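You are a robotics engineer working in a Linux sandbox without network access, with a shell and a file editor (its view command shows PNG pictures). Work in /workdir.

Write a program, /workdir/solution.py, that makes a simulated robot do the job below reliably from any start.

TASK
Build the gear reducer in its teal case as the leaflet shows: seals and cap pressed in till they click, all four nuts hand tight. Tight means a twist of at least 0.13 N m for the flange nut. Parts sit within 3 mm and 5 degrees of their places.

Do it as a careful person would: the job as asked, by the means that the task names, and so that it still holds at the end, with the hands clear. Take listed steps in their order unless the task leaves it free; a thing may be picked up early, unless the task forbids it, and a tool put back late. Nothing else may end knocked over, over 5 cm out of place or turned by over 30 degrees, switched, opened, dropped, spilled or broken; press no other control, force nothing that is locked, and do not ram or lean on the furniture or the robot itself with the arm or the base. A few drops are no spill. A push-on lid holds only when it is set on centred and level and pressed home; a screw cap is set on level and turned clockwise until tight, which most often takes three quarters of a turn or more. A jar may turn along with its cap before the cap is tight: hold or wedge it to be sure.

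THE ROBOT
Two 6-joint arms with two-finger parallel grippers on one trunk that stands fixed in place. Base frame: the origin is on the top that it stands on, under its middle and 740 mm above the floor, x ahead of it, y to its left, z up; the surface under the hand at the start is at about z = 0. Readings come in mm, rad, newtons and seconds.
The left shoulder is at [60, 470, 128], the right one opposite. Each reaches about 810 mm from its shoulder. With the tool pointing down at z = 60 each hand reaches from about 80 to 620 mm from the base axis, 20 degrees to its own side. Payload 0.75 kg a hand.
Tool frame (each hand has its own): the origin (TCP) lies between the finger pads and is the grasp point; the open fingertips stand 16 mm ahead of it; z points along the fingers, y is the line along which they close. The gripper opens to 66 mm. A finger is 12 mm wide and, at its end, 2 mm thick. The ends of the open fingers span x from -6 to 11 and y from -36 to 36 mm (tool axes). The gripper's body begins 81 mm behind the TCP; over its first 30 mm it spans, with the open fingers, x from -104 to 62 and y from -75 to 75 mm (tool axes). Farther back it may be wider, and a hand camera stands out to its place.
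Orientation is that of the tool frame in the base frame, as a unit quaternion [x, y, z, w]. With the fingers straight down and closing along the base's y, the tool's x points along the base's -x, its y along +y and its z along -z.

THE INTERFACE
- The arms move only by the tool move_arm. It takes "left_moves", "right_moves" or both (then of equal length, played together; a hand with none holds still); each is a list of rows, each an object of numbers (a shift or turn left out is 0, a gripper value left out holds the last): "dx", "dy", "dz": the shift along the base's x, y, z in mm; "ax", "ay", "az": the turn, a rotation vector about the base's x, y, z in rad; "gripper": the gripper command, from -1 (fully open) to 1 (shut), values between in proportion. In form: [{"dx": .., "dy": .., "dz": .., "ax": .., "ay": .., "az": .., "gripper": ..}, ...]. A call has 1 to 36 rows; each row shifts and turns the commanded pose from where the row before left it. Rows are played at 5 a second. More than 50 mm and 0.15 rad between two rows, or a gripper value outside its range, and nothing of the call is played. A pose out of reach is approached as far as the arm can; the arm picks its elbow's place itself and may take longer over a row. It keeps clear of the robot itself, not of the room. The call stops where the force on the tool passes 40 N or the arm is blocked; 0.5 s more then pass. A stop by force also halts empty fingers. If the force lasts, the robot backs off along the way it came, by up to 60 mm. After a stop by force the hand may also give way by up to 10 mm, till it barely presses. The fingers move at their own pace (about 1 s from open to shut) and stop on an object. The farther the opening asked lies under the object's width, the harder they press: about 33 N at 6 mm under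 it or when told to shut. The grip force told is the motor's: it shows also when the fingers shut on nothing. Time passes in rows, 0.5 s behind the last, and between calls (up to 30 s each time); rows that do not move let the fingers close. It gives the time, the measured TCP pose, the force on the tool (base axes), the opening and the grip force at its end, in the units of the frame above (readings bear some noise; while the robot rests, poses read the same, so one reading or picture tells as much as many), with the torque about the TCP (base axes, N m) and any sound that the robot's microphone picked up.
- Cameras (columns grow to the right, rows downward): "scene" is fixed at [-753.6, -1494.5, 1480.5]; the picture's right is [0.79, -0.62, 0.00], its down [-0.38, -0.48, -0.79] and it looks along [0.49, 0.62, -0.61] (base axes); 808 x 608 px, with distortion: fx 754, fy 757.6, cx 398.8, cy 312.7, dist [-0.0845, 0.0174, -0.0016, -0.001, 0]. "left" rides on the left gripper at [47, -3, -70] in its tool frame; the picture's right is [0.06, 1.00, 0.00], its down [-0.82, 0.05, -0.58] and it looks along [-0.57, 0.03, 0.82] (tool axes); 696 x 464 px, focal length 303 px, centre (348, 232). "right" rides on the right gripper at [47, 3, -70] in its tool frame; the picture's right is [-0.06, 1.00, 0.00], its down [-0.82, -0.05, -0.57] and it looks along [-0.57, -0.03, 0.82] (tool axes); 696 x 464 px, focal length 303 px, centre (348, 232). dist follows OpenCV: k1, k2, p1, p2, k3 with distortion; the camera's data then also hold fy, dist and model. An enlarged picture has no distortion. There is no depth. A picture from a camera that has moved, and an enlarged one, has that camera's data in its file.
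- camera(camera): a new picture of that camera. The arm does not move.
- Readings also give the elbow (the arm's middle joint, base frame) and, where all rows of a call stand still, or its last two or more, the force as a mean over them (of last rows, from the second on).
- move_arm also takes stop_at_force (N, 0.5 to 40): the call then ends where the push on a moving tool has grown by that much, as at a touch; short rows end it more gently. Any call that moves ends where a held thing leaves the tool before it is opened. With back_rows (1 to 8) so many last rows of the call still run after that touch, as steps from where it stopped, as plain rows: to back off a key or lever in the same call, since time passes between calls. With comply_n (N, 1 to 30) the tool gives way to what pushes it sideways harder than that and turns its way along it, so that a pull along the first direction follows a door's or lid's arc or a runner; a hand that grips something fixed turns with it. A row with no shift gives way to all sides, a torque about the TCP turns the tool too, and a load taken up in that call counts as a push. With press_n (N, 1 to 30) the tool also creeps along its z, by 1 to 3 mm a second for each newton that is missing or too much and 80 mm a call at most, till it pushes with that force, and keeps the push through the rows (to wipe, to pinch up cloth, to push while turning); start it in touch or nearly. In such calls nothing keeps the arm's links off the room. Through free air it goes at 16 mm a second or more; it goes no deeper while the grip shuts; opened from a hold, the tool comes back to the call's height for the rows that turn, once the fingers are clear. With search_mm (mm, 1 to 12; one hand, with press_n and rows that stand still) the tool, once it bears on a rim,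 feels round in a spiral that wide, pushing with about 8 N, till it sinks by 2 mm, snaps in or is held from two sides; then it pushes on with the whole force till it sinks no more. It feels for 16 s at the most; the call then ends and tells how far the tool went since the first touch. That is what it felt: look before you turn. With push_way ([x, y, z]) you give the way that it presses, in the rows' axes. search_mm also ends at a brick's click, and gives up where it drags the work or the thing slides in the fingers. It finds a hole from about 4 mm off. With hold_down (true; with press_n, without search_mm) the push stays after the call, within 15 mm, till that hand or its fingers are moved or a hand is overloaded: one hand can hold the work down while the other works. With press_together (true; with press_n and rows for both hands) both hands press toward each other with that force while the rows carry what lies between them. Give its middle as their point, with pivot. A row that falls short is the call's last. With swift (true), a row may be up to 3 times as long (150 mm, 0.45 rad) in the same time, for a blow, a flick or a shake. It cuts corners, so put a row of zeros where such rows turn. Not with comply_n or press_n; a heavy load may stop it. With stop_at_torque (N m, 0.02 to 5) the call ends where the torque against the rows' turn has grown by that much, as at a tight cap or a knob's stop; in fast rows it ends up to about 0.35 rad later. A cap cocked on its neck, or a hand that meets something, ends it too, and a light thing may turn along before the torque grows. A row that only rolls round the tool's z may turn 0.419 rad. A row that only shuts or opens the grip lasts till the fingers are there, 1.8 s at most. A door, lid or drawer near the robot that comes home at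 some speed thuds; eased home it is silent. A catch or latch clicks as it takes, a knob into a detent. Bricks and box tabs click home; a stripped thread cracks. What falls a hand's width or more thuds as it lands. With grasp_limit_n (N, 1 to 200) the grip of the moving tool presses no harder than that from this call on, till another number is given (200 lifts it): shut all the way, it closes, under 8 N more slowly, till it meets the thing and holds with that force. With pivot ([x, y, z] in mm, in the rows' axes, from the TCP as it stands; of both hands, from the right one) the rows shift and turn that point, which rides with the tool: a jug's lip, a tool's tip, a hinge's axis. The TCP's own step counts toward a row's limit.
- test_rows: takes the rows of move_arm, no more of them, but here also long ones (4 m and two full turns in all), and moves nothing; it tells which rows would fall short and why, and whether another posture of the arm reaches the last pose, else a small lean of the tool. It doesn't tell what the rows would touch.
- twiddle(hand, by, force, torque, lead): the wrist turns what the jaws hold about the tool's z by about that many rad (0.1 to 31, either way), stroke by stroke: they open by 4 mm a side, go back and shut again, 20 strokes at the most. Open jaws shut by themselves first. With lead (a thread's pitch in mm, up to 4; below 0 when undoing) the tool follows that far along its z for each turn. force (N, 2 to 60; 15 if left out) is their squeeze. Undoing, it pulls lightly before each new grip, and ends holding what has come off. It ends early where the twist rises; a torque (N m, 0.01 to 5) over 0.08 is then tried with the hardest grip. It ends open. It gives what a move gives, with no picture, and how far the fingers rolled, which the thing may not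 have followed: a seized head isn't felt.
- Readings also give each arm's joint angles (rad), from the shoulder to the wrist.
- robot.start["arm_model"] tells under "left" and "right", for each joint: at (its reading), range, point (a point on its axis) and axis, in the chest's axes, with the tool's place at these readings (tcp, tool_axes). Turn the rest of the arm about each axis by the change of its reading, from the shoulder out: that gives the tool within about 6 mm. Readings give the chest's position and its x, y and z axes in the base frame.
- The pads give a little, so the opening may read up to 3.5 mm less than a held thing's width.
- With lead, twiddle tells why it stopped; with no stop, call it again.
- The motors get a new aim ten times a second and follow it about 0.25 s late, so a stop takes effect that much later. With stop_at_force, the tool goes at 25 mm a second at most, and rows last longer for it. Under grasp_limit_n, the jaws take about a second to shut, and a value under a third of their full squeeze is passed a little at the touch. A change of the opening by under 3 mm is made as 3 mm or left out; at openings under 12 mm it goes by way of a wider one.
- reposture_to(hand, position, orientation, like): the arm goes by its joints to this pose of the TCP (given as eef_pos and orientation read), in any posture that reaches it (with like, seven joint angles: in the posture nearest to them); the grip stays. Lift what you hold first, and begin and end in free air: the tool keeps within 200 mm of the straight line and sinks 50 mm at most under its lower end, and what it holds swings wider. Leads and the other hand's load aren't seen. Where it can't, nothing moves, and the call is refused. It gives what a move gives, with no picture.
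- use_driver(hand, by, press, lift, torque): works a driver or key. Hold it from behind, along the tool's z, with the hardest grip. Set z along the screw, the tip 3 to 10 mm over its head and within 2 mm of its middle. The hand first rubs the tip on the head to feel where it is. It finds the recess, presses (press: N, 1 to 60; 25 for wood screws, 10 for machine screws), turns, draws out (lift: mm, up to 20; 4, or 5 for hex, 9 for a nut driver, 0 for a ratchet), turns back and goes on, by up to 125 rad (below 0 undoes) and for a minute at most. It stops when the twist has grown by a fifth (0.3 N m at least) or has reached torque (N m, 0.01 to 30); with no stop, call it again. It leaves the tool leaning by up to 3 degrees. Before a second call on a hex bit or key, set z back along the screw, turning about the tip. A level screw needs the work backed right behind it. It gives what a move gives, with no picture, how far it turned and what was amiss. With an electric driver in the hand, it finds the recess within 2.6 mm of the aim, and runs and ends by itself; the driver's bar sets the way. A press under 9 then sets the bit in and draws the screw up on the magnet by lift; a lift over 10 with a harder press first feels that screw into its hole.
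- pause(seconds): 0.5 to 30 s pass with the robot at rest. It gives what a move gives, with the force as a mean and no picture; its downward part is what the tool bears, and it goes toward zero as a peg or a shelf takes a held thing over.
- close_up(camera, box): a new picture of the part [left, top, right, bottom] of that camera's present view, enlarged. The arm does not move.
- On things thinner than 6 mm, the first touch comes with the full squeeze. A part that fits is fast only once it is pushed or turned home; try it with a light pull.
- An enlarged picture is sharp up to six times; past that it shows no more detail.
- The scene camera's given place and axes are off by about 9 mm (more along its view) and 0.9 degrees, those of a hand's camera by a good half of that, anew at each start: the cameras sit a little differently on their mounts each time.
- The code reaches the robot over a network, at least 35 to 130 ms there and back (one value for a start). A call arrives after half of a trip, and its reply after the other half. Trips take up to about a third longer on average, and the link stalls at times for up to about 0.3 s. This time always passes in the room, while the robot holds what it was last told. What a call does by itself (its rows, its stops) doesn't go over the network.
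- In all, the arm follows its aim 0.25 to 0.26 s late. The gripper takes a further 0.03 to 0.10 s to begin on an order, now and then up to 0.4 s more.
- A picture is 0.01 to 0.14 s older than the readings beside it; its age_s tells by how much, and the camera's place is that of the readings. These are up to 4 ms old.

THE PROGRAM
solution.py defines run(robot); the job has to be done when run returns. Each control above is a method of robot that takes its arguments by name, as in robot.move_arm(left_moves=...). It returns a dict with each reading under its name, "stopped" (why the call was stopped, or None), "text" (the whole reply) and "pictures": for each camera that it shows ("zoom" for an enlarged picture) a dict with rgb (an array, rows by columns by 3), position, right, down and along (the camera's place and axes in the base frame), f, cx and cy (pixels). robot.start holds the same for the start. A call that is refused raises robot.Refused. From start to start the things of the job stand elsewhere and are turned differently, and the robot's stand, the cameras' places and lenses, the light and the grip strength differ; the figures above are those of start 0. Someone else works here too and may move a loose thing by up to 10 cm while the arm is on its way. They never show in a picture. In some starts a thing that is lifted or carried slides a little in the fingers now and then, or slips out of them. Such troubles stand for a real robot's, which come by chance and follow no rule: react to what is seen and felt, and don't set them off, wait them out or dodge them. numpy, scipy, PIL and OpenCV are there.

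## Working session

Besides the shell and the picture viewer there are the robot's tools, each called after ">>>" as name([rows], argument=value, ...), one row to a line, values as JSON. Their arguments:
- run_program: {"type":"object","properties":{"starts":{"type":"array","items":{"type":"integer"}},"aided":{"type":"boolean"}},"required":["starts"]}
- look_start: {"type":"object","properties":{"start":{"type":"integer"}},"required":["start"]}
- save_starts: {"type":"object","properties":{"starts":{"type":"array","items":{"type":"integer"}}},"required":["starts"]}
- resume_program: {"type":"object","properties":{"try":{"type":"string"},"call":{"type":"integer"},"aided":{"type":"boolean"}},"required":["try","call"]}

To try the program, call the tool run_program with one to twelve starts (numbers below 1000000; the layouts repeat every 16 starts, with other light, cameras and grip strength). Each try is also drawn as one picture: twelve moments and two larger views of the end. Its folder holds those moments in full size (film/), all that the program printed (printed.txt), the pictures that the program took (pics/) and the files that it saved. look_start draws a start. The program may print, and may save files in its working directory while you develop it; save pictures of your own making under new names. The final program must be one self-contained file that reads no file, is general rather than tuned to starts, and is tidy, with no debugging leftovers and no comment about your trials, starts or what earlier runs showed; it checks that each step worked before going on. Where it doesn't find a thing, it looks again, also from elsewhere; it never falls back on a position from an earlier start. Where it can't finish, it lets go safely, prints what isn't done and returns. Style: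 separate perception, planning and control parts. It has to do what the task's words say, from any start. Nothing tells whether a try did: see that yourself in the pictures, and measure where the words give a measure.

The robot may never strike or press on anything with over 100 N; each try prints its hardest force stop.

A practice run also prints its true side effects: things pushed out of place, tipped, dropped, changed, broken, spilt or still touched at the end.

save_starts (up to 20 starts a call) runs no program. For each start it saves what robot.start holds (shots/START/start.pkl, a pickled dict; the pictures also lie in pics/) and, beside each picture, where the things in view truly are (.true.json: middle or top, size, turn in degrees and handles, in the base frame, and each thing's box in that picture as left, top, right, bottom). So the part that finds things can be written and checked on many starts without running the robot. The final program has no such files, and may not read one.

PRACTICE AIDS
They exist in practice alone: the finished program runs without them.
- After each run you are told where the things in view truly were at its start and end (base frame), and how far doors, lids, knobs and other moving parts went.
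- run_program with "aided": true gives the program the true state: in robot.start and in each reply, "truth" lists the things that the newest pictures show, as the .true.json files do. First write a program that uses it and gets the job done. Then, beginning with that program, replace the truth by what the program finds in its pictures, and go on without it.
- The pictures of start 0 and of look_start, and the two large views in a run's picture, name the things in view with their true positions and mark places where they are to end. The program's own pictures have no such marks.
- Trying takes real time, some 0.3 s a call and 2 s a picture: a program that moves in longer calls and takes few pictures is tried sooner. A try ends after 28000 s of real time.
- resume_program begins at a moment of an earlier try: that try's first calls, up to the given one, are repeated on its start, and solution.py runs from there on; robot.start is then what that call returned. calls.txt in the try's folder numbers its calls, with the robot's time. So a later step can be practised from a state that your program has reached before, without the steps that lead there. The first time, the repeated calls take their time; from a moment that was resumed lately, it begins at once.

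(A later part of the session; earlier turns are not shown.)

```bash
cd /workdir; cat src/g_survey.py src/h_plan.py
```

```text
# ======================================================================================
# PERCEPTION: finding the things on the bench
# ======================================================================================


DOUBTFUL, CERTAIN = 0.3, 0.7
# The plainest things are looked for first: the places that they take are closed to the others.
SEARCH_ORDER = [COVER, GASKET, WHEEL, CAP, LARGE_BEARING, SMALL_BEARING, LARGE_SEAL, SMALL_SEAL,
                LAYSHAFT, HOLLOW_SHAFT, PINION, SLEEVE, NUT]


def ramp(values, zero, one):
    return np.clip((values - zero) / (one - zero), 0, 1)


def colour_maps(view):
    """How much each pixel of a view is of each colour, from 0 to 255."""
    tint = tints(view)
    light, red, yellow = np.moveaxis(tint, -1, 0)
    rough = cv2.GaussianBlur(abs(tint - cv2.GaussianBlur(tint, (0, 0), 3)).sum(-1), (0, 0), 2.5)
    maps = {"table": ramp(abs(red - 0.135), 0.09, 0.05) * ramp(abs(yellow - 0.335), 0.14, 0.08)
            * ramp(light, -0.9, -0.6) * ramp(rough, 0.16, 0.08),
            "red": cv2.dilate(ramp(red, 0.28, 0.45), np.ones((5, 5))),
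            "green": cv2.dilate(ramp(red, -0.05, -0.18) * ramp(yellow, 0.25, 0.38), np.ones((5, 5))),
            "grey": cv2.dilate(ramp(yellow, 0.26, 0.16) * ramp(abs(red - 0.04), 0.14, 0.08) * ramp(light, -1.1, -0.7), np.ones((3, 3))),
            "yellow": ramp(yellow, 0.65, 0.85),
            "bronze": ramp(yellow, 0.38, 0.5) * ramp(red, -0.05, 0.05) * ramp(light, -0.8, -0.5),
            "teal": ramp(red, -0.15, -0.3) * ramp(yellow, 0.25, 0.1),
            "black": ramp(light, -0.6, -0.9) * ramp(yellow, 0.28, 0.2),
            "dim": ramp(light, -0.35, -0.75),
            "pale": ramp(yellow, 0.29, 0.23) * ramp(abs(red - 0.05), 0.08, 0.05) * ramp(light, -0.35, -0.15),
            "rough": ramp(rough, 0.07, 0.2)}
    return {name: cv2.pyrDown((255 * values).astype(np.uint8)) for name, values in maps.items()}


class Chart:
    """The bench as seen from straight above, put together from many views, for any height."""
    CORNER, CELL, SHAPE = np.array([0.0, -620.0]), 2.0, (620, 370)

    def __init__(self, views):
        self.views, self.layers = views, {}
        self.colours = [colour_maps(view) for view in views]
        self.weights = []
        for view in views:
            pixels = np.stack(np.meshgrid(*(np.arange(0, size, 2) for size in view.hidden.shape[::-1])), -1)
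            self.weights.append((view.shows(pixels) * np.maximum(-unit(view.ray(pixels))[..., 2], 0) ** 10).astype(np.float32))

    def place(self, cell):
        return np.r_[self.CORNER + self.CELL * np.asarray(cell), 0]

    def layer(self, colour, z):
        """How much of a colour lies on the level z. A half stands for what no view shows."""
        z = 8 * round(z / 8)
        if (colour, z) not in self.layers:
            total, weight = np.full(self.SHAPE, 0.0005, np.float32), np.full(self.SHAPE, 0.001, np.float32)
            for view, colours, weights in zip(self.views, self.colours, self.weights):
                lens = np.array([[view.f, 0, view.centre[0]], [0, view.f, view.centre[1]], [0, 0, 2]])
                warp = lens @ view.pose[:3, :3].T @ np.c_[self.CELL * X, self.CELL * Y, self.place((0, 0)) + z * Z - view.eye]
                both = cv2.warpPerspective(np.dstack([weights * colours[colour] / 255, weights]), warp, self.SHAPE[::-1],
                                           flags=cv2.INTER_LINEAR | cv2.WARP_INVERSE_MAP)
                total, weight = total + both[..., 0], weight + both[..., 1]
            self.layers[colour, z] = (255 * total / weight).astype(np.uint8)
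        return self.layers[colour, z]

    def match(self, swatches):
        """How well swatches fit at each cell, from 0 to 1."""
        score = 1.0
        for colour, points in swatches:
            total = np.zeros(self.SHAPE, np.float32)
            for point in points:
                slide = np.float32([[1, 0, -round(point[0] / self.CELL)], [0, 1, -round(point[1] / self.CELL)]])
                total += cv2.warpAffine(self.layer(colour.split()[-1], point[2]), slide, self.SHAPE[::-1],
                                        flags=cv2.INTER_NEAREST, borderValue=128)
            share = total / (255 * len(points))
            score = score * (0.05 + 0.95 * (1 - share if colour.startswith("not") else share))
        return score ** (1 / len(swatches))

    def bare_spots(self):
        """A grid of places, each with the radius of the bare table round it."""
        bare = cv2.medianBlur(self.layer("table", 0), 7) > 140
        radius = cv2.distanceTransform(bare.astype(np.uint8), cv2.DIST_L2, 3) * self.CELL
        return [(self.place((column, row)), float(radius[row, column]))
                for row in range(0, self.SHAPE[0], 15) for column in range(0, self.SHAPE[1], 15)]

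    def proposals(self, part, tilt):
        """The places where a part's colours fit best, as (score, pose)."""
        swatches = fallen_swatches(part) if tilt else part.swatches
        spins = np.arange(0, 360, 12) if tilt else np.arange(0, 360 / part.fold, 6) if part.fold in (1, 2) else [0]
        best, best_spin = np.zeros(self.SHAPE, np.float32), np.zeros(self.SHAPE)
        for spin in rad(spins):
            score = self.match([(colour, carry(part.resting(tilt, spin), points)) for colour, points in swatches])
            best_spin[score > best], best = spin, np.maximum(best, score)
        rows, columns = np.nonzero((best >= cv2.dilate(best, np.ones((15, 15)))) & (best > 0.5))
        order = np.argsort(-best[rows, columns])
        return [(float(best[row, column]), shifted(part.resting(tilt, best_spin[row, column]), self.place((column, row))))
                for row, column in zip(rows[order], columns[order])]


def fallen_swatches(part):
    """A shaft that lies on its side covers the table along its axis and leaves it bare beside it."""
    heights = np.linspace(4, part.height - 4, 12)
    radii = [max(tube.outer for tube in part.pieces if tube.low - 3 <= z <= tube.high + 3) for z in heights]
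    sides = np.array([[0, side * radius, z] for z, radius in zip(heights, radii) for side in (1, -1)])
    return [("not table", np.vstack([heights[:, None] * Z, sides * (1, 0.7, 1)])), ("rough", sides * (1, 0.9, 1)),
            ("not rough", np.array([-14 * Z, (part.height + 14) * Z])), ("table", sides[::2] + 12 * Y), ("table", sides[1::2] - 12 * Y)]


def clearest_views(views, bench, item):
    """The views that show most of a thing, and from nearest above."""
    def worth(view):
        points = item.hull[::3]
        shown = view.shows(view.project(points)) & ~bench.covers(points, view.eye)
        return (shown.mean() > 0.6) * shown.mean() ** 3 * view.f / length(item.place - view.eye) * unit(view.eye - item.place)[2] ** 2

    ranked = sorted(((worth(view), index) for index, view in enumerate(views)), reverse=True)
    return [views[index] for value, index in ranked[:3] if value > 0.4 * ranked[0][0] > 0]


def confirm(views, bench, item):
    """Fits a thing's edges where it is thought to be. Gives how well they agree and its pose."""
    fits = [measure_on_table(view, item, 6) for view in clearest_views(views, bench, item)]
    if not fits:
        return 0.0, item.pose
    return np.mean([fit.share for fit in fits]), max(fits, key=lambda fit: fit.matched).pose


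def find(chart, bench, part, within_reach_of):
    """The likeliest free place of a part, or None. Its colours propose places and its edges confirm one."""
    def candidates(tilt):
        for score, frame in chart.proposals(part, tilt):
            for ground in bench.grounds(part, frame):
                item = Item(part, raised(frame, ground))
                if min(length((item.place - shoulder)[:2]) for shoulder in within_reach_of) < 660 and bench.has_room_for(item):
                    yield score, item

    best, best_belief = None, DOUBTFUL
    for tilt in (0, *part.tumbles):
        for score, item in islice(candidates(tilt), 14):
            if best_belief > min(CERTAIN, score):
                break
            share, item.pose = confirm(chart.views, bench, item)
            item.why = (score, share)
            if score * share > best_belief:
                best, best_belief = item, score * share
    return best


def take_stock(views, bench, wanted, shoulders):
    """Finds the wanted parts on the table anew, and the first time also the things that they must not be confused with."""
    chart = Chart(views)
    bench.loose = [item for item in bench.loose if bench.on_case(item)]
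    bench.bare_spots = chart.bare_spots()
    for part in (RACK, LEAFLET):
        if not any(item.part is part for item in bench.fixtures):
            bench.fixtures += [Item(part, frame) for _, frame in chart.proposals(part, 0)[:1]]
    for part in SEARCH_ORDER:
        for _ in range(wanted.count(part) - sum(item.part is part for item in bench.loose)):
            item = find(chart, bench, part, shoulders)
            if item is None:
                break
            bench.loose.append(item)
            if part is GASKET and item.place[2] > TRAY.height / 2:
                bench.fixtures = [other for other in bench.fixtures if other.part is not TRAY]
                bench.fixtures.append(Item(TRAY, raised(item.pose, -item.place[2])))

# ======================================================================================
# PLANNING: tool poses and reach
# ======================================================================================

SIDES = {"left": 1, "right": -1}


def tool_axes(facing, lean=0.0):
    """A tool that points down, its camera looking towards 'facing' and its tip leaning that way."""
    return turn(facing * Z) @ turn(-lean * Y) @ TOOL_DOWN


def elbow_room(arm, tool):
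    """How far an elbow may still swing out to the left, where the wall is."""
    q = arm.solve(tool)
    elbow = arm.shoulder[1] + arm.upper * np.sin(q[1] + arm.crook) * np.sin(q[0])
    return abs(arm.shoulder[1]) + 30 - elbow


def reachable(arm, tool, spare=20.0):
    """Whether an arm takes a pose with length to spare, inside its ranges, clear of its shoulder and with its elbow in."""
    if arm.stretch(tool) < spare:
        return False
    q = arm.solve(tool)
    in_range = (q > arm.low + 0.15).all() and (q < arm.high - 0.15).all() and abs(q[3]) < 1.2 and q[4] > 0.25
    body = carry(tool, [0, 0, -95]) - arm.shoulder
    apart = body[2] > 85 or length(body[:2]) > (156 if abs(q[5]) < 0.2 else 190)
    return in_range and apart and elbow_room(arm, tool) > 0


def within_reach(arm, tool, spare=14.0, point=(0, 0, 0)):
    """A tool swung about one of its points as far as the arm's reach and its elbow ask."""
    axis = np.cross(radial(heading(tool[:3, 3] - arm.shoulder)), Z)
    for _ in range(90):
        way = 1 if arm.stretch(tool) < spare else -1 if elbow_room(arm, tool) < -5 else 0
        if not way:
            break
        tool = turned_about(tool, carry(tool, point), way * rad(0.5) * axis)
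    return tool


def viewpoint(hand, target, distance, swing=0.0, lean=0.0):
    """A tool pose from which the camera sees a target clear of the fingers."""
    mount = hand.calibration.mount(hand.camera)
    local = mount[:3, 3] + distance * np.array([-np.sin(rad(17)), 0, np.cos(rad(17))])
    outward = heading(target - hand.arm.shoulder)
    axes = tool_axes(outward + swing, lean)
    for _ in range(30):
        if hand.arm.stretch(pose(target - axes @ local, axes)) >= 20:
            break
        axes = turn(rad(2) * np.cross(radial(outward), Z)) @ axes
    return pose(target - axes @ local, axes)


# ======================================================================================
# PLANNING: grasps
# ======================================================================================

LEANS = rad([0] + [side * lean for lean in (4, 8, 12, 16, 20, 24, 28, 32, 36, 40, 45, 50) for side in (1, -1)])
STEEP_LEANS = rad([side * lean for lean in range(55, 116, 5) for side in (1, -1)])
ROLLS = rad([0, 5, -5, 10, -10, 15, -15])
FACINGS = rad(np.arange(0, 360, 10))
AMPLE = 8 * np.log(12)          # the merit of a pose with room all round
AWKWARD = 15.0                  # the merit of a move below which a way round by the table is looked for
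RELAY_TOLL, ROLL_TOLL = 6.0, 20.0


def box_points(low, high, pitch):
    grids = np.meshgrid(*(np.linspace(a, b, int((b - a) / pitch) + 2) for a, b in zip(low, high)))
    points = np.stack(grids, -1).reshape(-1, 3)
    return points[((points == low) | (points == high)).any(1)]


def finger_points():
    """Points on a finger, with y counted from its pad."""
    layers = []
    for z in np.r_[TIP:-30:-4, -35:-73:-6]:
        low, high, back = (np.interp(-z, [-TIP, 20, 45, 56], edge)
                           for edge in ([-2.5, -16, -25, -19], [8.5, 17, 26, 19], [2, 22, 27, 27]))
        layers.append(box_points((low, 0, z), (high, back, z), 6 if z > -30 else 9))
    return np.unique(np.vstack(layers), axis=0)


FINGER_POINTS = finger_points()
BODY_POINTS = np.vstack([box_points((-19, -76, -97), (19, 76, -73), 8), box_points((-34, -70, -97), (26, 70, -88), 10),
                         box_points((20, -13, -95), (62, 13, -68), 8), box_points((-112, -23, -130), (-45, 23, -88), 9),
                         box_points((-45, -32, -230), (25, 32, -100), 25)])


@cache
def hand_points(opening):
    return np.vstack([(FINGER_POINTS + opening / 2 * Y) * (1, side, 1) for side in (1, -1)] + [BODY_POINTS])


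def grasp_pose(grip, facing, lean, roll=0.0):
    """The tool's pose in the frame of the part that it grips. A roll puts one pad higher than the other."""
    axes, depth = turn(roll * radial(facing)) @ tool_axes(facing, lean), (grip.high - grip.low) / 2
    corner = depth * np.cos(lean) + 5.5 * abs(np.sin(lean))
    middle = np.r_[grip.centre, grip.low + max(depth, corner - 1)] + grip.aside * radial(facing + np.pi / 2)
    return pose(middle - axes @ [PAD, 0, TIP - depth], axes)


@dataclass
class Seat:
    """Where a part is to go."""
    pose: np.ndarray
    rims: tuple = ()            # the heights above it at which the part may catch on its way down
    release: float = 0.0        # the fingers get no farther than this above it
    keyed: bool = False         # whether the part's turn about its axis matters
    hosts: tuple = ()           # things that the fingertips may touch
    twists: tuple = (0.0,)      # turns to try where it catches
    by_eye: bool = False        # whether the part is centred by eye and let fall, not felt in

    @property
    def entry(self):
        return max(self.rims + (self.release,))


@dataclass
class Hold:
    """How a hand takes a part to a seat: the tool's facing in the part's frame at the pick and at the seat."""
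    item: Item
    seat: Seat
    side: str
    grip: Grip
    slant: tuple                # the tool's lean and roll on the part
    taken: float
    set_down: float
    merit: float

    @property
    def grasp(self):
        return grasp_pose(self.grip, self.taken, *self.slant)


def lean_toll(lean):
    return 10 * abs(lean) + 6 * lean ** 2


def rate_tool(arm, tool, rise, points, clearance):
    """The merit of working at a tool pose that is reached from so far above."""
    if not (reachable(arm, tool, 9) and reachable(arm, raised(tool, rise), 5)):
        return -np.inf
    points = carry(tool, points)
    room = clearance(points)
    if room < 1.0 or points[:, 2].min() < -1.0:
        return -np.inf
    return (8 * np.log(room) - 0.003 * max(0.0, 50 - arm.stretch(tool)) ** 2 - 0.8 * arm.solve(tool)[5] ** 2
            - lean_toll(np.pi - lean_of(tool)))


def best_of(holds):
    return max(filter(None, holds), key=lambda hold: hold.merit, default=None)


class MovePlanner:
    """Finds ways to move one part."""

    def __init__(self, bench, arms, item):
        self.bench, self.arms, self.item = bench, arms, item
        self.clearance, self.rated = bench.clearance([item]), {}

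    def _facings(self, grip):
        if not self.item.upright:
            return heading(self.item.pose[2, :3]) + rad([half + roll for half in (0, 180) for roll in range(-32, 33, 8)])
        return np.array(grip.facings) if grip.facings else FACINGS

    def _slants(self, grip, rolls):
        """The leans and rolls at which a grip can be used, the least awkward first, each with its toll."""
        if self.item.upright:
            slants = [(2 * lean_toll(np.hypot(lean, roll)) + ROLL_TOLL * abs(roll), (lean, roll)) for lean in LEANS for roll in rolls]
            return sorted(slants)
        fingers = hand_points(grip.width + 3)
        return [(0.0, (lean, 0.0)) for lean in np.r_[LEANS, STEEP_LEANS]
                if self.item.part.distance(carry(grasp_pose(grip, 0, lean), fingers)).min() > 0.3]

    def _picks(self, side, grip, slant):
        """The merit of picking the part up, for each facing."""
        if (side, grip, slant) not in self.rated:
            fingers = hand_points(grip.width + 2 * grip.room)
            self.rated[side, grip, slant] = np.array([
                rate_tool(self.arms[side], self.item.pose @ grasp_pose(grip, facing, *slant), 25, fingers, self.clearance)
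                for facing in self._facings(grip)])
        return self.rated[side, grip, slant]

    def direct(self, seat, rolls=(0.0,)):
        """The best way for one hand to take the part to a seat, or None."""
        clearance, best = self.bench.clearance([self.item, *seat.hosts]), None
        for grip in self.item.grips:
            fingers, takes = hand_points(grip.width + 3), self._facings(grip)
            sets = takes if seat.keyed else FACINGS
            for toll, slant in self._slants(grip, rolls):
                for side, arm in self.arms.items():
                    bar = -np.inf if best is None else best.merit + grip.toll
                    if 2 * AMPLE - toll <= bar or self._picks(side, grip, slant).max() + AMPLE <= bar:
                        continue
                    picked = self._picks(side, grip, slant) - ROLL_TOLL * abs(slant[1])
                    placed = np.array([rate_tool(arm, raised(seat.pose, seat.release) @ grasp_pose(grip, facing, *slant),
                                                 seat.entry - seat.release + 10, fingers, clearance) for facing in sets])
                    take, put = ((picked + placed).argmax(),) * 2 if seat.keyed else (picked.argmax(), placed.argmax())
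                    if picked[take] + placed[put] > bar:
                        best = Hold(self.item, seat, side, grip, slant, takes[take], sets[put], picked[take] + placed[put] - grip.toll)
        return best

    def _rests(self, keyed):
        """Poses on bare table between the arms. A shaft that has fallen over is laid down as it lay, only turned."""
        item, spots = self.item, []
        between = np.array([250.0, 0.5 * item.place[1], 0])
        for place in sorted(self.bench.free_spots(item), key=lambda place: length(place - between)):
            if all(length(place - spot) > 55 for spot in spots) and len(spots) < 16:
                spots.append(place)
                for spin in rad(np.arange(0, 360, 45) if keyed else [0]):
                    rest = pose(place, turn(spin * Z))
                    yield rest if item.upright else rest @ shifted(item.pose, -item.middle * (1, 1, 0))

    def by_relay(self, seat):
        """The best way to put the part on a spot of the table from which it can be taken to a seat, or None."""
        keyed, holds = seat.keyed or not self.item.upright, []
        for rest in self._rests(keyed):
            hold = self.direct(Seat(rest, release=-1.0, keyed=keyed), (0.0,) if keyed else ROLLS)
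            onward = hold and MovePlanner(self.bench, self.arms, Item(self.item.part, rest)).direct(seat)
            if onward:
                hold.merit += onward.merit - 2 * AMPLE - RELAY_TOLL
                holds.append(hold)
            if len(holds) >= (8 if keyed else 3):
                break
        return best_of(holds)


def plan_move(bench, arms, items, seat):
    """The next move that brings one of some like parts to a seat or nearer to it, or None."""
    planners = [MovePlanner(bench, arms, item) for item in items]
    best = best_of(planner.direct(seat) for planner in planners)
    if best is None or best.merit < AWKWARD:
        best = best_of([best] + [planner.by_relay(seat) for planner in planners])
    return best


def plan_press(bench, arms, item, spans, avoid=None):
    """A hand, its pose and its opening for pressing on a part's top with both fingertips, or None.

    The fingers keep away from the closing line of the pose 'avoid' where they can.
    """
    clearance, best, best_merit = bench.clearance([item]), None, -np.inf
    for span in spans:
        points, grip = hand_points(span), Grip(span, item.part.height, item.part.height)
        for lean in LEANS[abs(LEANS) < 0.45]:
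            if best_merit > AMPLE - 4 * lean_toll(lean):
                break
            for side, arm in arms.items():
                for facing in FACINGS:
                    tool = item.pose @ grasp_pose(grip, facing, lean)
                    merit = rate_tool(arm, tool, 20, points, clearance) - 3 * lean_toll(lean)
                    merit -= 0 if avoid is None else 6 * abs(avoid[:3, 1] @ tool[:3, 1])
                    if merit > best_merit:
                        best, best_merit = (side, tool, span), merit
    return best


def plan_strokes(arms, foot):
    """The hand, its lean and the half angle of its strokes for turning a nut that stands at this point, or None."""
    for lean, half in rad([(0, 120), (0, 90)] + [(lean, 60) for lean in range(0, 14, 2)] + [(lean, 30) for lean in range(0, 32, 2)]):
        for side, arm in sorted(arms.items(), key=lambda entry: length(foot - entry[1].shoulder)):
            facings = heading(foot - arm.shoulder) + np.array([-half, 0, half + 0.2])
            if all(reachable(arm, pose(foot) @ grasp_pose(NUT.grips[0], facing, lean), 10) for facing in facings):
                return side, lean, half
    return None
```

```bash
cd /workdir; cat dev/devtools.py dev/lib.py dev/blib.py dev/b.sh dev/n.sh dev/truth.py dev/show.py dev/ed.py; ls runs | tail -30; df -h . | tail -1
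```

```text
# ---- development only
import pickle, time, sys, traceback, os
np.set_printoptions(precision=2, suppress=True, linewidth=200)
DEV = dict(pics=0, tag='', cell=None, calls=0, t0=time.time(), T={})
PARTS = {v.name: v for v in list(globals().values()) if isinstance(v, Part)}
NAMES={'small ball bearing':SMALL_BEARING,'large ball bearing':LARGE_BEARING,'small oil seal':SMALL_SEAL,'large oil seal':LARGE_SEAL,'blind cap':CAP,'spacer sleeve':SLEEVE,'hollow output shaft':HOLLOW_SHAFT,'input pinion shaft':PINION,'layshaft gear':LAYSHAFT,'bronze output wheel':WHEEL,'green gasket':GASKET,'gear case cover':COVER,'flange nut':NUT}
def note(*words):
    if words == (None,): return
    cell = DEV['cell']
    with open('notes.txt', 'a') as f:
        print('%4.0f %4.0f c%d p%d' % (time.time() - DEV['t0'], cell.link.readings['clock'] if cell else 0, DEV['calls'], DEV['pics']), *words, file=f)
def deg(d): return np.r_[d[:3], np.degrees(d[3:])]
def thin(view):
    return dict(jpg=cv2.imencode('.jpg', view.rgb, [1, 97, cv2.IMWRITE_JPEG_SAMPLING_FACTOR, cv2.IMWRITE_JPEG_SAMPLING_FACTOR_444])[1], f=view.f, centre=view.centre, read=view.read, pose=view.pose, side=view.side, tool_read=view.tool_read, tool=view.tool, opening=view.opening)
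_look, _init, _fit_shape = Hand._view, Cell.__init__, fit_shape
def look(self, *a, **k):
    view = _look(self, *a, **k); view.number = DEV['pics']
    with open('views.pkl', 'ab') as f:
        pickle.dump(dict(thin(view), wide=view.rgb.shape[1] > 1000, n=DEV['pics'], tag=DEV['tag'], case=self.calibration.case(), state=self.calibration.state, truth=DEV.get('truth')), f)
    return view
def fit_shape(views, shape, *a, **k):
    fit = _fit_shape(views, shape, *a, **k)
    for view in views if isinstance(views, list) else [views]:
        if hasattr(view, 'number'):
            with open('fits.pkl', 'ab') as f:
                pickle.dump((view.number, getattr(shape, 'name', 'case'), fit.matched, fit.share, fit.pose, view.project(seen_outline(view, shape, fit.pose).points).astype(np.float32)), f)
    return fit
_move = Link.move
def call(self, **k):
    stopped = _move(self, **k); r = self.readings; DEV['calls'] += 1
    with open('replies.txt', 'a') as f:
        print('#%d' % DEV['calls'], {a: (len(b) if 'moves' in a else b) for a, b in k.items()}, '\n', '\n'.join(l for l in r['text'].split('\n') if not l.startswith('truth')), file=f)
    extra = [l for l in r['text'].split('\n') if l.strip() and not l.startswith(('clock', 'left_', 'right_', 'chest', 'left joints', 'right joints', 'truth', 'stops so far', 'stopped in'))]
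    if extra or stopped: note('  >>', stopped, ' | '.join(extra)[:400])
    DEV['now'] = r.get('truth')
    return stopped
def picture(self, camera, box=None):
    reply = self.robot.camera(camera=camera) if box is None else self.robot.close_up(camera=camera, box=box)
    DEV['calls'] += 1; DEV['pics'] += 1; DEV['now'] = DEV['truth'] = reply.get('truth')
    for t in DEV['truth'] or []: DEV['T'][(t['name'], tuple(t['centre']))] = t
    return reply["pictures"][camera if box is None else "zoom"]
def init(self, robot):
    _init(self, robot); DEV['cell'] = self
Hand._view, Link.move, Link.picture, Cell.__init__ = look, call, picture, init
def tell(part=None, within=110):
    near = DEV['cell'].case[:3, 3]
    if not DEV.get('now'): return
    note('TRUTH', '; '.join('%s %s t%s y%s z%s' % (t['name'], (np.array(t['centre'][:2]) - near[:2]).round(), t['tilt'], t['yaw'], t['foot_top_z']) for t in DEV['now'] or [] if (part is None or NAMES.get(t['name']) is part) and length(np.array(t['centre'][:2]) - near[:2]) < within))
class Saver(pickle.Pickler):
    def persistent_id(self, o):
        if isinstance(o, Part): return ('part', o.name)
        if isinstance(o, Link): return ('link',)
        if isinstance(o, Step): return ('step', [s.name for s in STEPS].index(o.name))
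        if isinstance(o, Grip): return next(('grip', p.name, i) for p in PARTS.values() for i, g in enumerate([*p.grips, *p.side_grips]) if g is o)
class Loader(pickle.Unpickler):
    def persistent_load(self, k): return self.link if k[0] == 'link' else STEPS[k[1]] if k[0] == 'step' else PARTS[k[1]] if k[0] == 'part' else [*PARTS[k[1]].grips, *PARTS[k[1]].side_grips][k[2]]
    def find_class(self, m, n): return globals()[n] if n in globals() and not m.startswith('numpy') else super().find_class(m, n)
def checkpoint(state, name=''):
    import types; m = types.ModuleType(__name__); m.__dict__.update(globals()); sys.modules[__name__] = m
    with open('ck_%d.pkl' % DEV['calls'], 'wb') as f: Saver(f).dump((state, DEV['cell'], DEV['calls'], DEV['pics'], DEV['cell'].link.readings['clock']))
    note('CHECKPOINT', name, DEV['calls'])
def restore(robot):
    if robot.start['clock'] < 0.5: return None
    with open(open('/workdir/dev/resume.txt').read().strip(), 'rb') as f:
        loader = Loader(f); loader.link = Link(robot); state, DEV['cell'], DEV['calls'], DEV['pics'], clock = loader.load()
    for h in DEV['cell'].hands.values(): h.__dict__.setdefault('sag', np.zeros(6))
    note('RESUMED', clock, robot.start['clock']); return state
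def begin(job):
    DEV['tag'] = job.todo[0].name; checkpoint(job, job.todo[0].name)
    if job.todo[0].name == STOP: raise Hopeless('dev stop')
STOP = None
def run(robot):
    job = restore(robot)
    if job is None: DEV['tag'] = 'round'; job = Job(robot)
    try: job.build()
    except (Trouble, Hopeless) as reason:
        note('GAVE UP', repr(reason)); print('Stopped:', reason, job.todo[0].name)
    except Exception:
        note('CRASH', traceback.format_exc()); print('crash', job.todo[0].name)
    else: note('BUILT'); print('built')
    pickle.dump((job.cell.calibration.state, job.cell.calibration.covariance, job.cell.calibration.rough_case), open('cal.pkl', 'wb'))
    job.stand_clear()
import sys,pickle,time,glob,json; sys.path.insert(0,'/workdir/dev')
for f in sorted(glob.glob('/workdir/src/*.py')): exec(compile(open(f).read(),f,'exec'))
from mont import mont
np.set_printoptions(precision=2,suppress=True,linewidth=200)
def draw(v,shape,F,col=(0,255,255),im=None,k=1):
    if im is None: im=cv2.resize(v.rgb[...,::-1],None,fx=k,fy=k,interpolation=cv2.INTER_CUBIC)
    for u in v.project(seen_outline(v,shape,F).points): cv2.circle(im,tuple((((u+.5)*k-.5)*16).astype(int)),14,col,-1,cv2.LINE_AA,4)
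    return im
def oldview(e):
    h=e['hand']; r=e['r']
    return View(e['pic'],h,pose(r[h+'_eef_pos'],Rotation.from_quat(r[h+'_orientation']).as_matrix()),r[h+'_gripper_width'])
def deg(d): return np.r_[d[:3],np.degrees(d[3:])]
def note(*a): print(*a)
def load_views(d,sel=None):
    out=[]
    with open(f'/workdir/runs/{d}/views.pkl','rb') as f:
        while True:
            try: e=pickle.load(f)
            except EOFError: break
            if sel and not sel(e): continue
            R=e['read']; v=View(dict(rgb=cv2.imdecode(e['jpg'],1),f=e['f'],cx=e['centre'][0],cy=e['centre'][1],position=R[:3,3],right=R[:3,0],down=R[:3,1],along=R[:3,2]),e['side'],e['tool_read'],e['opening'])
            v.pose,v.tool,v.e=e['pose'],e['tool'],e
            for c in finger_hulls(v.opening): v.hide(carry(v.tool,c),int(v.f/60))
            out.append(v)
    return out
def load_cal(d):
    s=pickle.load(open('/workdir/shots/0/start.pkl','rb'))
    C=Calibration({h:Kinematics(s['arm_model'][h],np.array([0,0,128.])) for h in SIDES}); C.state,C.covariance,C.rough_case=pickle.load(open(f'/workdir/runs/{d}/cal.pkl','rb')); return C
def label(im,t):
    im=np.ascontiguousarray(im); cv2.putText(im,str(t),(5,20),0,.7,(255,0,255),2); return im
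NAMES={'small ball bearing':SMALL_BEARING,'large ball bearing':LARGE_BEARING,'small oil seal':SMALL_SEAL,'large oil seal':LARGE_SEAL,'blind cap':CAP,'spacer sleeve':SLEEVE,'hollow output shaft':HOLLOW_SHAFT,'input pinion shaft':PINION,'layshaft gear':LAYSHAFT,'bronze output wheel':WHEEL,'green gasket':GASKET,'gear case cover':COVER,'flange nut':NUT}
def true_items(d):
    L=[]
    for (n,c),t in pickle.load(open(f'/workdir/runs/{d}/truth.pkl','rb')).items():
        p=NAMES.get(n)
        if p is None or any(i.part is p and length(i.t['centre'][:2]-np.array(c[:2]))<20 for i in L): continue
        F=pose([c[0],c[1],t['foot_top_z'][0]],turn(Z*rad(t['yaw']+(90 if p in (GASKET,COVER) else -90))))
        L.append(Item(p,F@pose([0,12*(p in (GASKET,COVER)),0]))); L[-1].t=t
    return L
def sweep_views(d):
    C=load_cal(d)
    if d.startswith('028'):
        T=load_views(d,lambda e:e['n']<=10 or 14<=e['n']<=25); V=[]
        for a,b in zip(T[::2],T[1::2]):
            R=a.read; v=View(side_by_side(dict(rgb=a.rgb,f=a.f,cx=a.centre[0],cy=a.centre[1],position=R[:3,3],right=R[:3,0],down=R[:3,1],along=R[:3,2]),dict(rgb=b.rgb)),a.side,a.tool_read,a.opening); v.e=a.e; V.append(v)
    else: V=load_views(d,lambda e:e['tag']=='round' and e['f']>500 and len(e['jpg'])>0 and e.get('wide'))
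    return C,[C.place(v) for v in V]
exec(open('/workdir/dev/lib.py').read())
PARTS = {v.name: v for v in list(globals().values()) if isinstance(v, Part)}
arms=load_cal('010_start0').arms
def bench(s):
    D=pickle.load(open(f'/workdir/dev/bench_{s}.pkl','rb'))
    B=Bench(D['case'],[Item(PARTS[n],F) for n,F in D['fx']]); B.loose=[Item(PARTS[n],F) for n,F in D['loose']]; B.bare_spots=D['bare']; return B
#!/bin/bash
# dev build: src + devtools + experiment
cd /workdir; dev/build.sh dev/devtools.py "$@" && python3 -m pyflakes solution.py 2>/dev/null | grep -v 'redefinition\|imported but' | head
#!/bin/bash
# n.sh run from_regex [lines] : notes from first match
awk -v p="$2" '$0~p{f=1} f' /workdir/runs/$1/notes.txt | head -${3:-60} | sed 's/  */ /g; s/ from plan.*//; s/^ [0-9]* [0-9]* //' | cut -c1-${4:-170}
# usage: truth.py run name-regex [from] : where the truth put a thing, by picture
import pickle,sys,re
last=None
with open(f'/workdir/runs/{sys.argv[1]}/views.pkl','rb') as f:
    while True:
        try: e=pickle.load(f)
        except EOFError: break
        if len(sys.argv)>3 and not int(sys.argv[3].split('-')[0])<=e['n']<=int((sys.argv[3]+'-9999').split('-')[1]): continue
        s=['%s t%s y%s z%s'%([round(v) for v in t['centre']],t['tilt'],t['yaw'],t['foot_top_z']) for t in e['truth'] or [] if re.search(sys.argv[2],t['name'])]
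        if s and s!=last: print(e['n'],e['tag'],'; '.join(s)); last=s
# usage: show.py run regex(n or tag) cols scale [raw]
exec(open('/workdir/dev/lib.py').read())
import re,os
d,pat,cols=sys.argv[1],sys.argv[2],int(sys.argv[3])
if '-' in pat and pat.replace('-','').replace(',','').isdigit():
    pat='|'.join(str(n) for r in pat.split(',') for n in range(int(r.split('-')[0]),int(r.split('-')[-1])+1))
pat=pat.replace(',','|')
fits={}
if os.path.exists(f'/workdir/runs/{d}/fits.pkl') and len(sys.argv)<6:
    with open(f'/workdir/runs/{d}/fits.pkl','rb') as f:
        while True:
            try: e=pickle.load(f)
            except EOFError: break
            o=fits.setdefault(e[0],{})
            if e[1] not in o or e[2]>o[e[1]][2]: o[e[1]]=e
ims=[]
for v in load_views(d,lambda e:re.fullmatch(pat,str(e['n'])) or re.fullmatch(pat,e['tag'])):
    im=np.ascontiguousarray(v.rgb[...,::-1]); t=''
    for k,e in enumerate(fits.get(v.e['n'],{}).values()):
        t+=' %.2f'%e[3]
        for u in e[5]: cv2.circle(im,tuple((u*16).astype(int)),18,[(255,0,255),(0,255,255),(0,255,0),(255,255,0)][k%4],-1,cv2.LINE_AA,4)
    ims.append(label(im,f"{v.e['n']} {v.e['tag']}{t}"))
mont(ims,cols,'/workdir/pics/a.png',float(sys.argv[4]) if len(sys.argv)>4 else 1); print(len(ims))
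def edit(path, pairs):
    s = open(path).read()
    for a, b in pairs:
        assert s.count(a) == 1, (path, s.count(a), a)
        s = s.replace(a, b)
    open(path, 'w').write(s)
028_start23
028_start24
028_start26
028_start27
028_start28
029_start9
030_start9
031_start9
032_start9
033_start9
034_start9
035_start9
036_start9
037_start9
038_start9
039_start9
040_start16
040_start18
041_start0
042_start1
043_start16
043_start18
043_start19
043_start20
043_start22
043_start25
043_start28
043_start29
044_start16
044_start22
/dev/vda        252G  7.2G   74G   9% /
```

```bash
cd /workdir; for s in 16 18 19 20 22 25 28 29; do echo "== $s"; dev/n.sh 043_start$s 'CHECKPOINT layshaft [0-9]' 200 150 | awk '/CHECKPOINT input pinion/{exit} {print}' | grep -E ' go |ENTERED|TROUBLE|INSPECT|PLAN' | head -22; done
```

```text
== 16
c474 p163 PLAN layshaft [ 602.96 -290.9 0.28] right 0.0 [12. 0. 0. 70.] 29 True
c490 p168 go 29.0 [0. 0.] [-0.93 -3.51 26.58 -0.56 0.13 0.35] [ 4.7 5.1 -2.2]
c493 p170 go 22.0 [0. 0.] [ 0.19 0.07 23.66 0.24 -0.39 0.28] [ 4.2 5.4 -2.2]
c494 p170 go 17.0 [0. 0.] [-0.54 0.27 14.42 0.56 -0.42 -0.18] [ 4.1 6. -3. ]
c495 p170 go 9.5 [0. 0.] [-0.47 -0.12 14.77 0.28 -0.23 0.25] [-3.4 -3.4 -4.5]
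c496 p170 go 17.0 [0. 0.] [-0.9 -0.27 21.74 0.47 -0.17 -0.2 ] [-4.5 -5. -4.4]
c498 p171 go 9.5 [0. 0.] [ 1.27 0.86 10.46 0.49 -0.04 0.16] [-3.5 -5.4 -3.9]
c498 p171 ENTERED 13 1
c499 p171 go 6.5 [0. 0.] [ 0.97 0.16 7.76 0.33 -0.05 0.4 ] [ 1.1 -0.8 -1.6]
c499 p171 ENTERED 10 0
c500 p171 go 0.0 [0. 0.] [ 0.78 0.06 0.01 0.37 -0.3 0.33] [ 1.3 1.2 -1.5]
c507 p174 INSPECT layshaft 0.62 183 [ 0.31 0.2 -0.42 0.21 -0.02 0.23]
== 18
c402 p158 PLAN layshaft [ 553.3 -465.09 0.22] right 0.0 [ 0. 0. 10. 60.] 39 True
c417 p163 go 29.0 [0. 0.] [-1.65 -5.64 21.04 -0.7 -0.09 -0.28] [ 3.7 6.1 -3.1]
c420 p165 go 22.0 [0. 0.] [ 0.21 2.02 29.5 0.7 -0.2 0. ] [-2.7 -3.7 -3.5]
c421 p165 go 17.0 [0. 0.] [-1.31 -0.25 15.89 0.13 0.15 0. ] [ 1.2 0.5 -1.9]
c422 p165 go 9.5 [0. 0.] [-1.37 -0.66 8.87 -0.03 0.19 -0.04] [-1.3 -2.3 -3. ]
c422 p165 ENTERED 13 0
c423 p165 go 6.5 [0. 0.] [-0.79 0.46 7.25 0.18 0.05 0.04] [-0.1 -0.2 -2.4]
c423 p165 ENTERED 10 0
c424 p165 go 0.0 [0. 0.] [-0.47 -0.04 -2.28 0.23 -0.06 0.12] [1. 3.4 5.6]
c431 p168 INSPECT layshaft 0.6 177 [-0.22 0.29 -0.9 0.64 -0.11 -0.11]
== 19
c528 p181 TROUBLE Missing('no layshaft is within reach')
1030 756 c568 p207 PLAN layshaft [ 535.57 -371.49 5.15] right 0.0 [ 40. 0. 365.45 10. ] 24 True
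1055 794 c585 p212 go 29.0 [0. 0.] [-0.12 0.21 29.8 -0. -0.01 -0.27] [ 0.3 0.7 -1.9]
1057 796 c588 p214 go 22.0 [0. 0.] [ 0.44 -1.12 20.12 0.3 -0.09 0.2 ] [ 0.3 1.4 -3. ]
1058 797 c589 p214 go 17.0 [0. 0.] [ 0.05 -1.43 16. 0.41 -0.22 0.62] [ 0.5 1.3 -2. ]
1060 799 c590 p214 go 9.5 [0. 0.] [ 0.69 0.61 10.89 0.28 -0.08 -0.03] [-1.4 -4.4 -3. ]
1060 799 c590 p214 ENTERED 13 0
1062 800 c591 p214 go 6.5 [0. 0.] [ 1.14 0.65 7.59 0.33 -0.44 0.6 ] [-2.3 0.7 3.1]
1062 800 c591 p214 ENTERED 10 0
1064 802 c592 p214 go 0.0 [0. 0.] [ 1.07 0.12 0.37 1.04 -0.52 0.4 ] [ 1.1 1.6 -2.5]
1073 809 c599 p217 INSPECT layshaft 0.66 193 [-0.19 -0.03 -1.11 0.17 0.08 1.18]
== 20
c378 p152 PLAN layshaft [ 551.13 -321.31 0.11] right 0.0 [ 8. 0. 20. 60.] 36 True
c393 p157 go 29.0 [0. 0.] [ 1.96 1.86 33.94 0.58 -0.42 0.32] [ 0.8 1.3 -2.6]
c396 p159 go 22.0 [0. 0.] [-1.44 -3.16 14.75 -0.43 0.21 -0.32] [ 1. 2.8 -1.5]
c397 p159 go 9.5 [0. 0.] [-1.53 -0.91 11.96 -0.19 0.2 0.09] [-1.8 -2.4 -4. ]
c398 p159 go 17.0 [0. 0.] [-0.61 2.19 19.72 0.11 0.38 -0.19] [-4.7 -5.1 -4.7]
c400 p160 go 9.5 [0. 0.] [ 1.95 -0.2 9.28 -0.14 -0.05 0.21] [-0.6 0.6 0.7]
c400 p160 ENTERED 13 1
c401 p160 go 6.5 [0. 0.] [ 1.66 1.26 7.61 0.09 -0.16 0.21] [1.6 3.8 4.3]
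c401 p160 ENTERED 10 0
c402 p160 go 0.0 [0. 0.] [ 1.55 1.62 7.14 0.23 -0.34 0.2 ] [ 2. 5.2 11.4]
c403 p160 go -2.0 [0. 0.] [ 1.67 1.59 7.05 0.3 -0.44 0.35] [ 0.6 3.8 12.1]
c404 p160 go -4.0 [0. 0.] [ 1.5 1.86 6.97 0.46 -0.47 0.35] [ 1.8 3.4 13. ]
c411 p163 INSPECT layshaft 0.24 71 [-3.15 2.44 5.25 -6.79 6.73 0.85]
c415 p165 INSPECT layshaft 0.28 76 [ 1.82 0.18 5.88 -10.05 0.28 3.12]
c419 p167 INSPECT layshaft 0.36 105 [ 2.34 3.52 7.82 -9.62 -0.3 -5.52]
c419 p167 TROUBLE Missing('the layshaft is not in its place')
c459 p193 TROUBLE Missing('no layshaft is within reach')
c499 p219 TROUBLE Missing('no layshaft is within reach')
c539 p245 TROUBLE Missing('no layshaft is within reach')
c579 p271 TROUBLE Missing('no layshaft is within reach')
c619 p297 TROUBLE Missing('no layshaft is within reach')
c659 p323 TROUBLE Missing('no layshaft is within reach')
== 22
c367 p149 PLAN layshaft [ 545.5 -371.53 -0.32] right 0.0 [ 0. 0. 20. 60.] 38 True
c383 p154 go 29.0 [0. 0.] [ 0.83 -1.38 27.21 -0.12 -0.02 -0.09] [-1.5 -2.7 -3.2]
c386 p156 go 22.0 [0. 0.] [-0.37 0.02 21.94 -0.08 -0.04 -0.28] [-4.4 -7.3 -5.8]
c387 p156 go 17.0 [0. 0.] [-0.74 1.34 17.43 -0.03 0.11 -0.03] [ 0.9 1. -1.1]
c388 p156 go 9.5 [0. 0.] [-0.75 -0.42 7.2 -0.2 0.41 0.26] [ 1.1 3.9 -1.2]
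c388 p156 ENTERED 13 0
c389 p156 go 6.5 [0. 0.] [ 0.01 -0.22 3.12 0.01 0.26 0.24] [ 2.8 4.1 -0.2]
c389 p156 ENTERED 10 0
c390 p156 go 0.0 [0. 0.] [-0.19 -0.45 -1.99 0.01 0.26 0.23] [2.3 4.3 5. ]
c397 p159 INSPECT layshaft 0.72 212 [-0.1 0.22 -0.72 0.21 -0.15 0.82]
== 25
c366 p149 PLAN layshaft [ 570.75 -375.61 -0.12] right 0.0 [ 8. 0. 10. 60.] 34 True
c382 p154 go 29.0 [0. 0.] [ 1.58 -1.25 31.58 -0.02 -0.38 -0.18] [ 0.4 1.6 -2.2]
c385 p156 go 22.0 [0. 0.] [-1.32 -0.45 18.93 -0.32 0.51 0.23] [-4.4 -6.4 -4.3]
c386 p156 go 9.5 [0. 0.] [ 0.14 -0.41 9.02 -0.45 0.03 0.25] [1.8 3.4 3.1]
c386 p156 ENTERED 13 0
c387 p156 go 6.5 [0. 0.] [-0.12 1.61 7.2 -0.15 -0.05 0.23] [2.7 5.4 8.3]
c387 p156 ENTERED 10 0
c388 p156 go 0.0 [0. 0.] [ 1.18 4.35 6.11 0.65 -0.53 0.24] [ 3.3 6.3 10.9]
c389 p156 go -2.0 [0. 0.] [ 1.63 5.45 5.67 0.76 -0.72 0.23] [ 3. 6.8 12. ]
c390 p156 go -4.0 [0. 0.] [ 1.72 5.47 5.65 0.97 -0.88 0.36] [ 4. 8.9 12.2]
c398 p159 INSPECT layshaft 0.59 180 [ 0.02 0.04 3.82 -11.11 -0.19 -2.55]
c398 p159 PLAN layshaft [358.91 38.48 21.82] left 0.0 [ 0. 0. 260. 300.] 38 True
c414 p164 go 29.0 [0. 0.] [ 0.99 -1.76 29.72 -0.08 0.15 0.14] [ 0.7 -2.1 -2.3]
c417 p166 go 22.0 [0. 0.] [ 0.22 1.28 21.46 0.54 0.01 -0.1 ] [ 0.8 -2.4 -2.2]
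c418 p166 go 17.0 [0. 0.] [-2.35 -0.61 15.95 0.21 0.34 0.07] [ 1.5 -1.6 -2.8]
c419 p166 go 9.5 [0. 0.] [-0.74 0.33 10.33 0.15 0.24 0.07] [ 1.6 -1.7 -0.3]
c419 p166 ENTERED 13 0
c420 p166 go 6.5 [0. 0.] [-0.47 0.83 6.92 0.25 0.18 0.07] [ 2.1 -1.3 -0.3]
c420 p166 ENTERED 10 0
c421 p166 go 0.0 [0. 0.] [-0. 0.6 0.29 0.03 0.04 -0.18] [ 1.8 -1.1 -2.1]
c428 p169 INSPECT layshaft 0.64 195 [ 0.2 0.05 -1.26 -0.09 -0.03 -0.1 ]
== 28
== 29
c298 p117 PLAN layshaft [ 316.17 -425.14 -0.78] right 0.0 [ 0. 0. 10. 60.] 39 True
c313 p122 go 29.0 [0. 0.] [ 1.89 -1.24 22.73 -0.65 -0. -0.12] [ 4.5 6.9 -3.1]
c316 p124 go 22.0 [0. 0.] [-1.48 -0.26 22.66 -0.28 0.31 0.32] [-1.6 -1.3 -5.8]
c317 p124 go 17.0 [0. 0.] [ 0.28 0.84 20.66 0.09 0.13 0.18] [ 4. 5.5 -2.6]
c318 p124 go 9.5 [0. 0.] [ 0.27 0.24 10.99 0.32 -0.27 0.24] [ 3.8 5.1 -1.1]
c318 p124 ENTERED 13 0
c319 p124 go 6.5 [0. 0.] [ 0.21 0.51 10.75 0.47 -0.31 0.24] [ 3.6 4.6 -0.3]
c320 p124 go 14.0 [0. 0.] [ 0.3 2.31 24.89 0.98 -0.41 -0.01] [-2.8 -2.8 -5. ]
c322 p125 go 6.5 [0. 0.] [ 0.35 1.42 15.32 0.82 -0.45 -0.13] [ 2.7 3.5 -3.4]
c323 p125 go 14.0 [0. 0.] [ 0.27 1.59 20.72 0.76 -0.41 0.17] [-1. -2.2 -5.7]
c324 p125 go 6.5 [0. 0.] [ 0.56 1.52 14.6 0.82 -0.52 -0.22] [ 2.8 3.7 -2.4]
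c325 p125 go 14.0 [0.5 0. ] [ 0.97 1.19 23.08 0.74 -0.45 -0.15] [-1.5 -2.9 -5.4]
c327 p126 go 6.5 [0.5 0. ] [ 0.83 0.06 12.31 0.74 -0.34 -0.11] [ 3.5 3.7 -2.7]
c328 p126 go 14.0 [-0.44 0.41] [-0.4 0.55 20.78 0.54 -0.52 -0.38] [-1.5 -1.8 -5.7]
c329 p126 go 6.5 [-0.44 0.41] [-1.23 0.71 12.27 0.55 -0.51 -0.18] [ 3.1 4.3 -3.9]
c330 p126 go 14.0 [ 0.06 -0.7 ] [ 1.53 0.91 26.63 0.97 -0.62 -0.24] [-1.2 -3.4 -3.6]
c332 p127 go 6.5 [ 0.06 -0.7 ] [ 1.93 0.03 17.45 0.78 -0.48 -0.33] [ 2.1 3.3 -1.5]
c333 p127 go 14.0 [0.49 0.63] [ 0.06 3.39 25.84 1.24 -0.38 0.21] [-3.1 -4.3 -5.1]
c334 p127 go 6.5 [0.49 0.63] [-0.64 2.75 11.84 1.17 -0.28 0.22] [ 3. 4.9 -2.2]
c335 p127 go 14.0 [-0.89 -0.16] [-1.66 1.83 20.94 0.57 -0.44 0.07] [-2. -2.8 -5.2]
c337 p128 go 6.5 [-0.89 -0.16] [-2.16 1.04 11.59 0.48 -0.4 -0.03] [ 2.1 3.8 -2.5]
c338 p128 go 14.0 [ 0.84 -0.54] [ 2.9 0.41 26.01 0.92 -0.71 -0.26] [-1.6 -3.8 -5. ]
```

```bash
cd /workdir; grep -h '>>' runs/043_start*/notes.txt | sed 's/^[^>]*>> //' | sed 's/[0-9.]\+/N/g' | cut -c1-150 | sort | uniq -c | sort -rn | head -30; cat dev/exp_pinch.py | head -40; grep -h pinch runs/044_start16/notes.txt | head -30 | cut -c1-100
```

```text
     15 None heard: snap
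     11 stopped in row N (right hand): the torque grew by the amount asked; the commanded pose is now the measured one 
      9 stopped in row N (left hand): the torque grew by the amount asked; the commanded pose is now the measured one 
      7 stopped in row N (right hand): the arm was blocked; the commanded pose is now the measured one 
      3 stopped in row N (right hand): the held thing left the tool; the commanded pose is now the measured one 
      1 stopped in row N (right hand): the held thing left the tool; the commanded pose is now the measured one heard: thud
      1 stopped in row N (right hand): the force on the tool passed its limit at N N (the readings are from after the stop); the commanded pose is now the mea
      1 stopped in row N (right hand): the arm was blocked (hand on something outside); the commanded pose is now the measured one 
      1 stopped in row N (left hand): the held thing left the tool; the commanded pose is now the measured one 
      1 None heard: thud
def run(robot):
    job = Job(robot); job.look_round()
    step = next(s for s in STEPS if s.part is GASKET)
    carrier = job._reach_for(GASKET, replace(step.seat, pose=job.bench.case.pose @ step.seat.pose))
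    h = carrier.hand
    def cyc(wide, ask, n):
        out = []
        for _ in range(n):
            h.grip(wide); a = h.opening; h.grip(ask); out.append('%.1f/%.1f' % (h.opening, h.squeeze))
            if h.squeeze > 4:
                h.play([{'dz': 0.0}] * 4); out[-1] += '(%.1f/%.1f)' % (h.opening, h.squeeze)
        note('CYC', wide, ask, ' '.join(out))
    for wide in (14, 11, 22): cyc(wide, 7.6, 20)
    carrier._straddle()
    checkpoint(job, 'straddled')
    for ask in (8.6, 8.3, 8.0, 7.8, 7.6, 7.4, 7.2, 7.0, 6.7): cyc(14, ask, 20)
    h.grip(20); h.rise(40)
```

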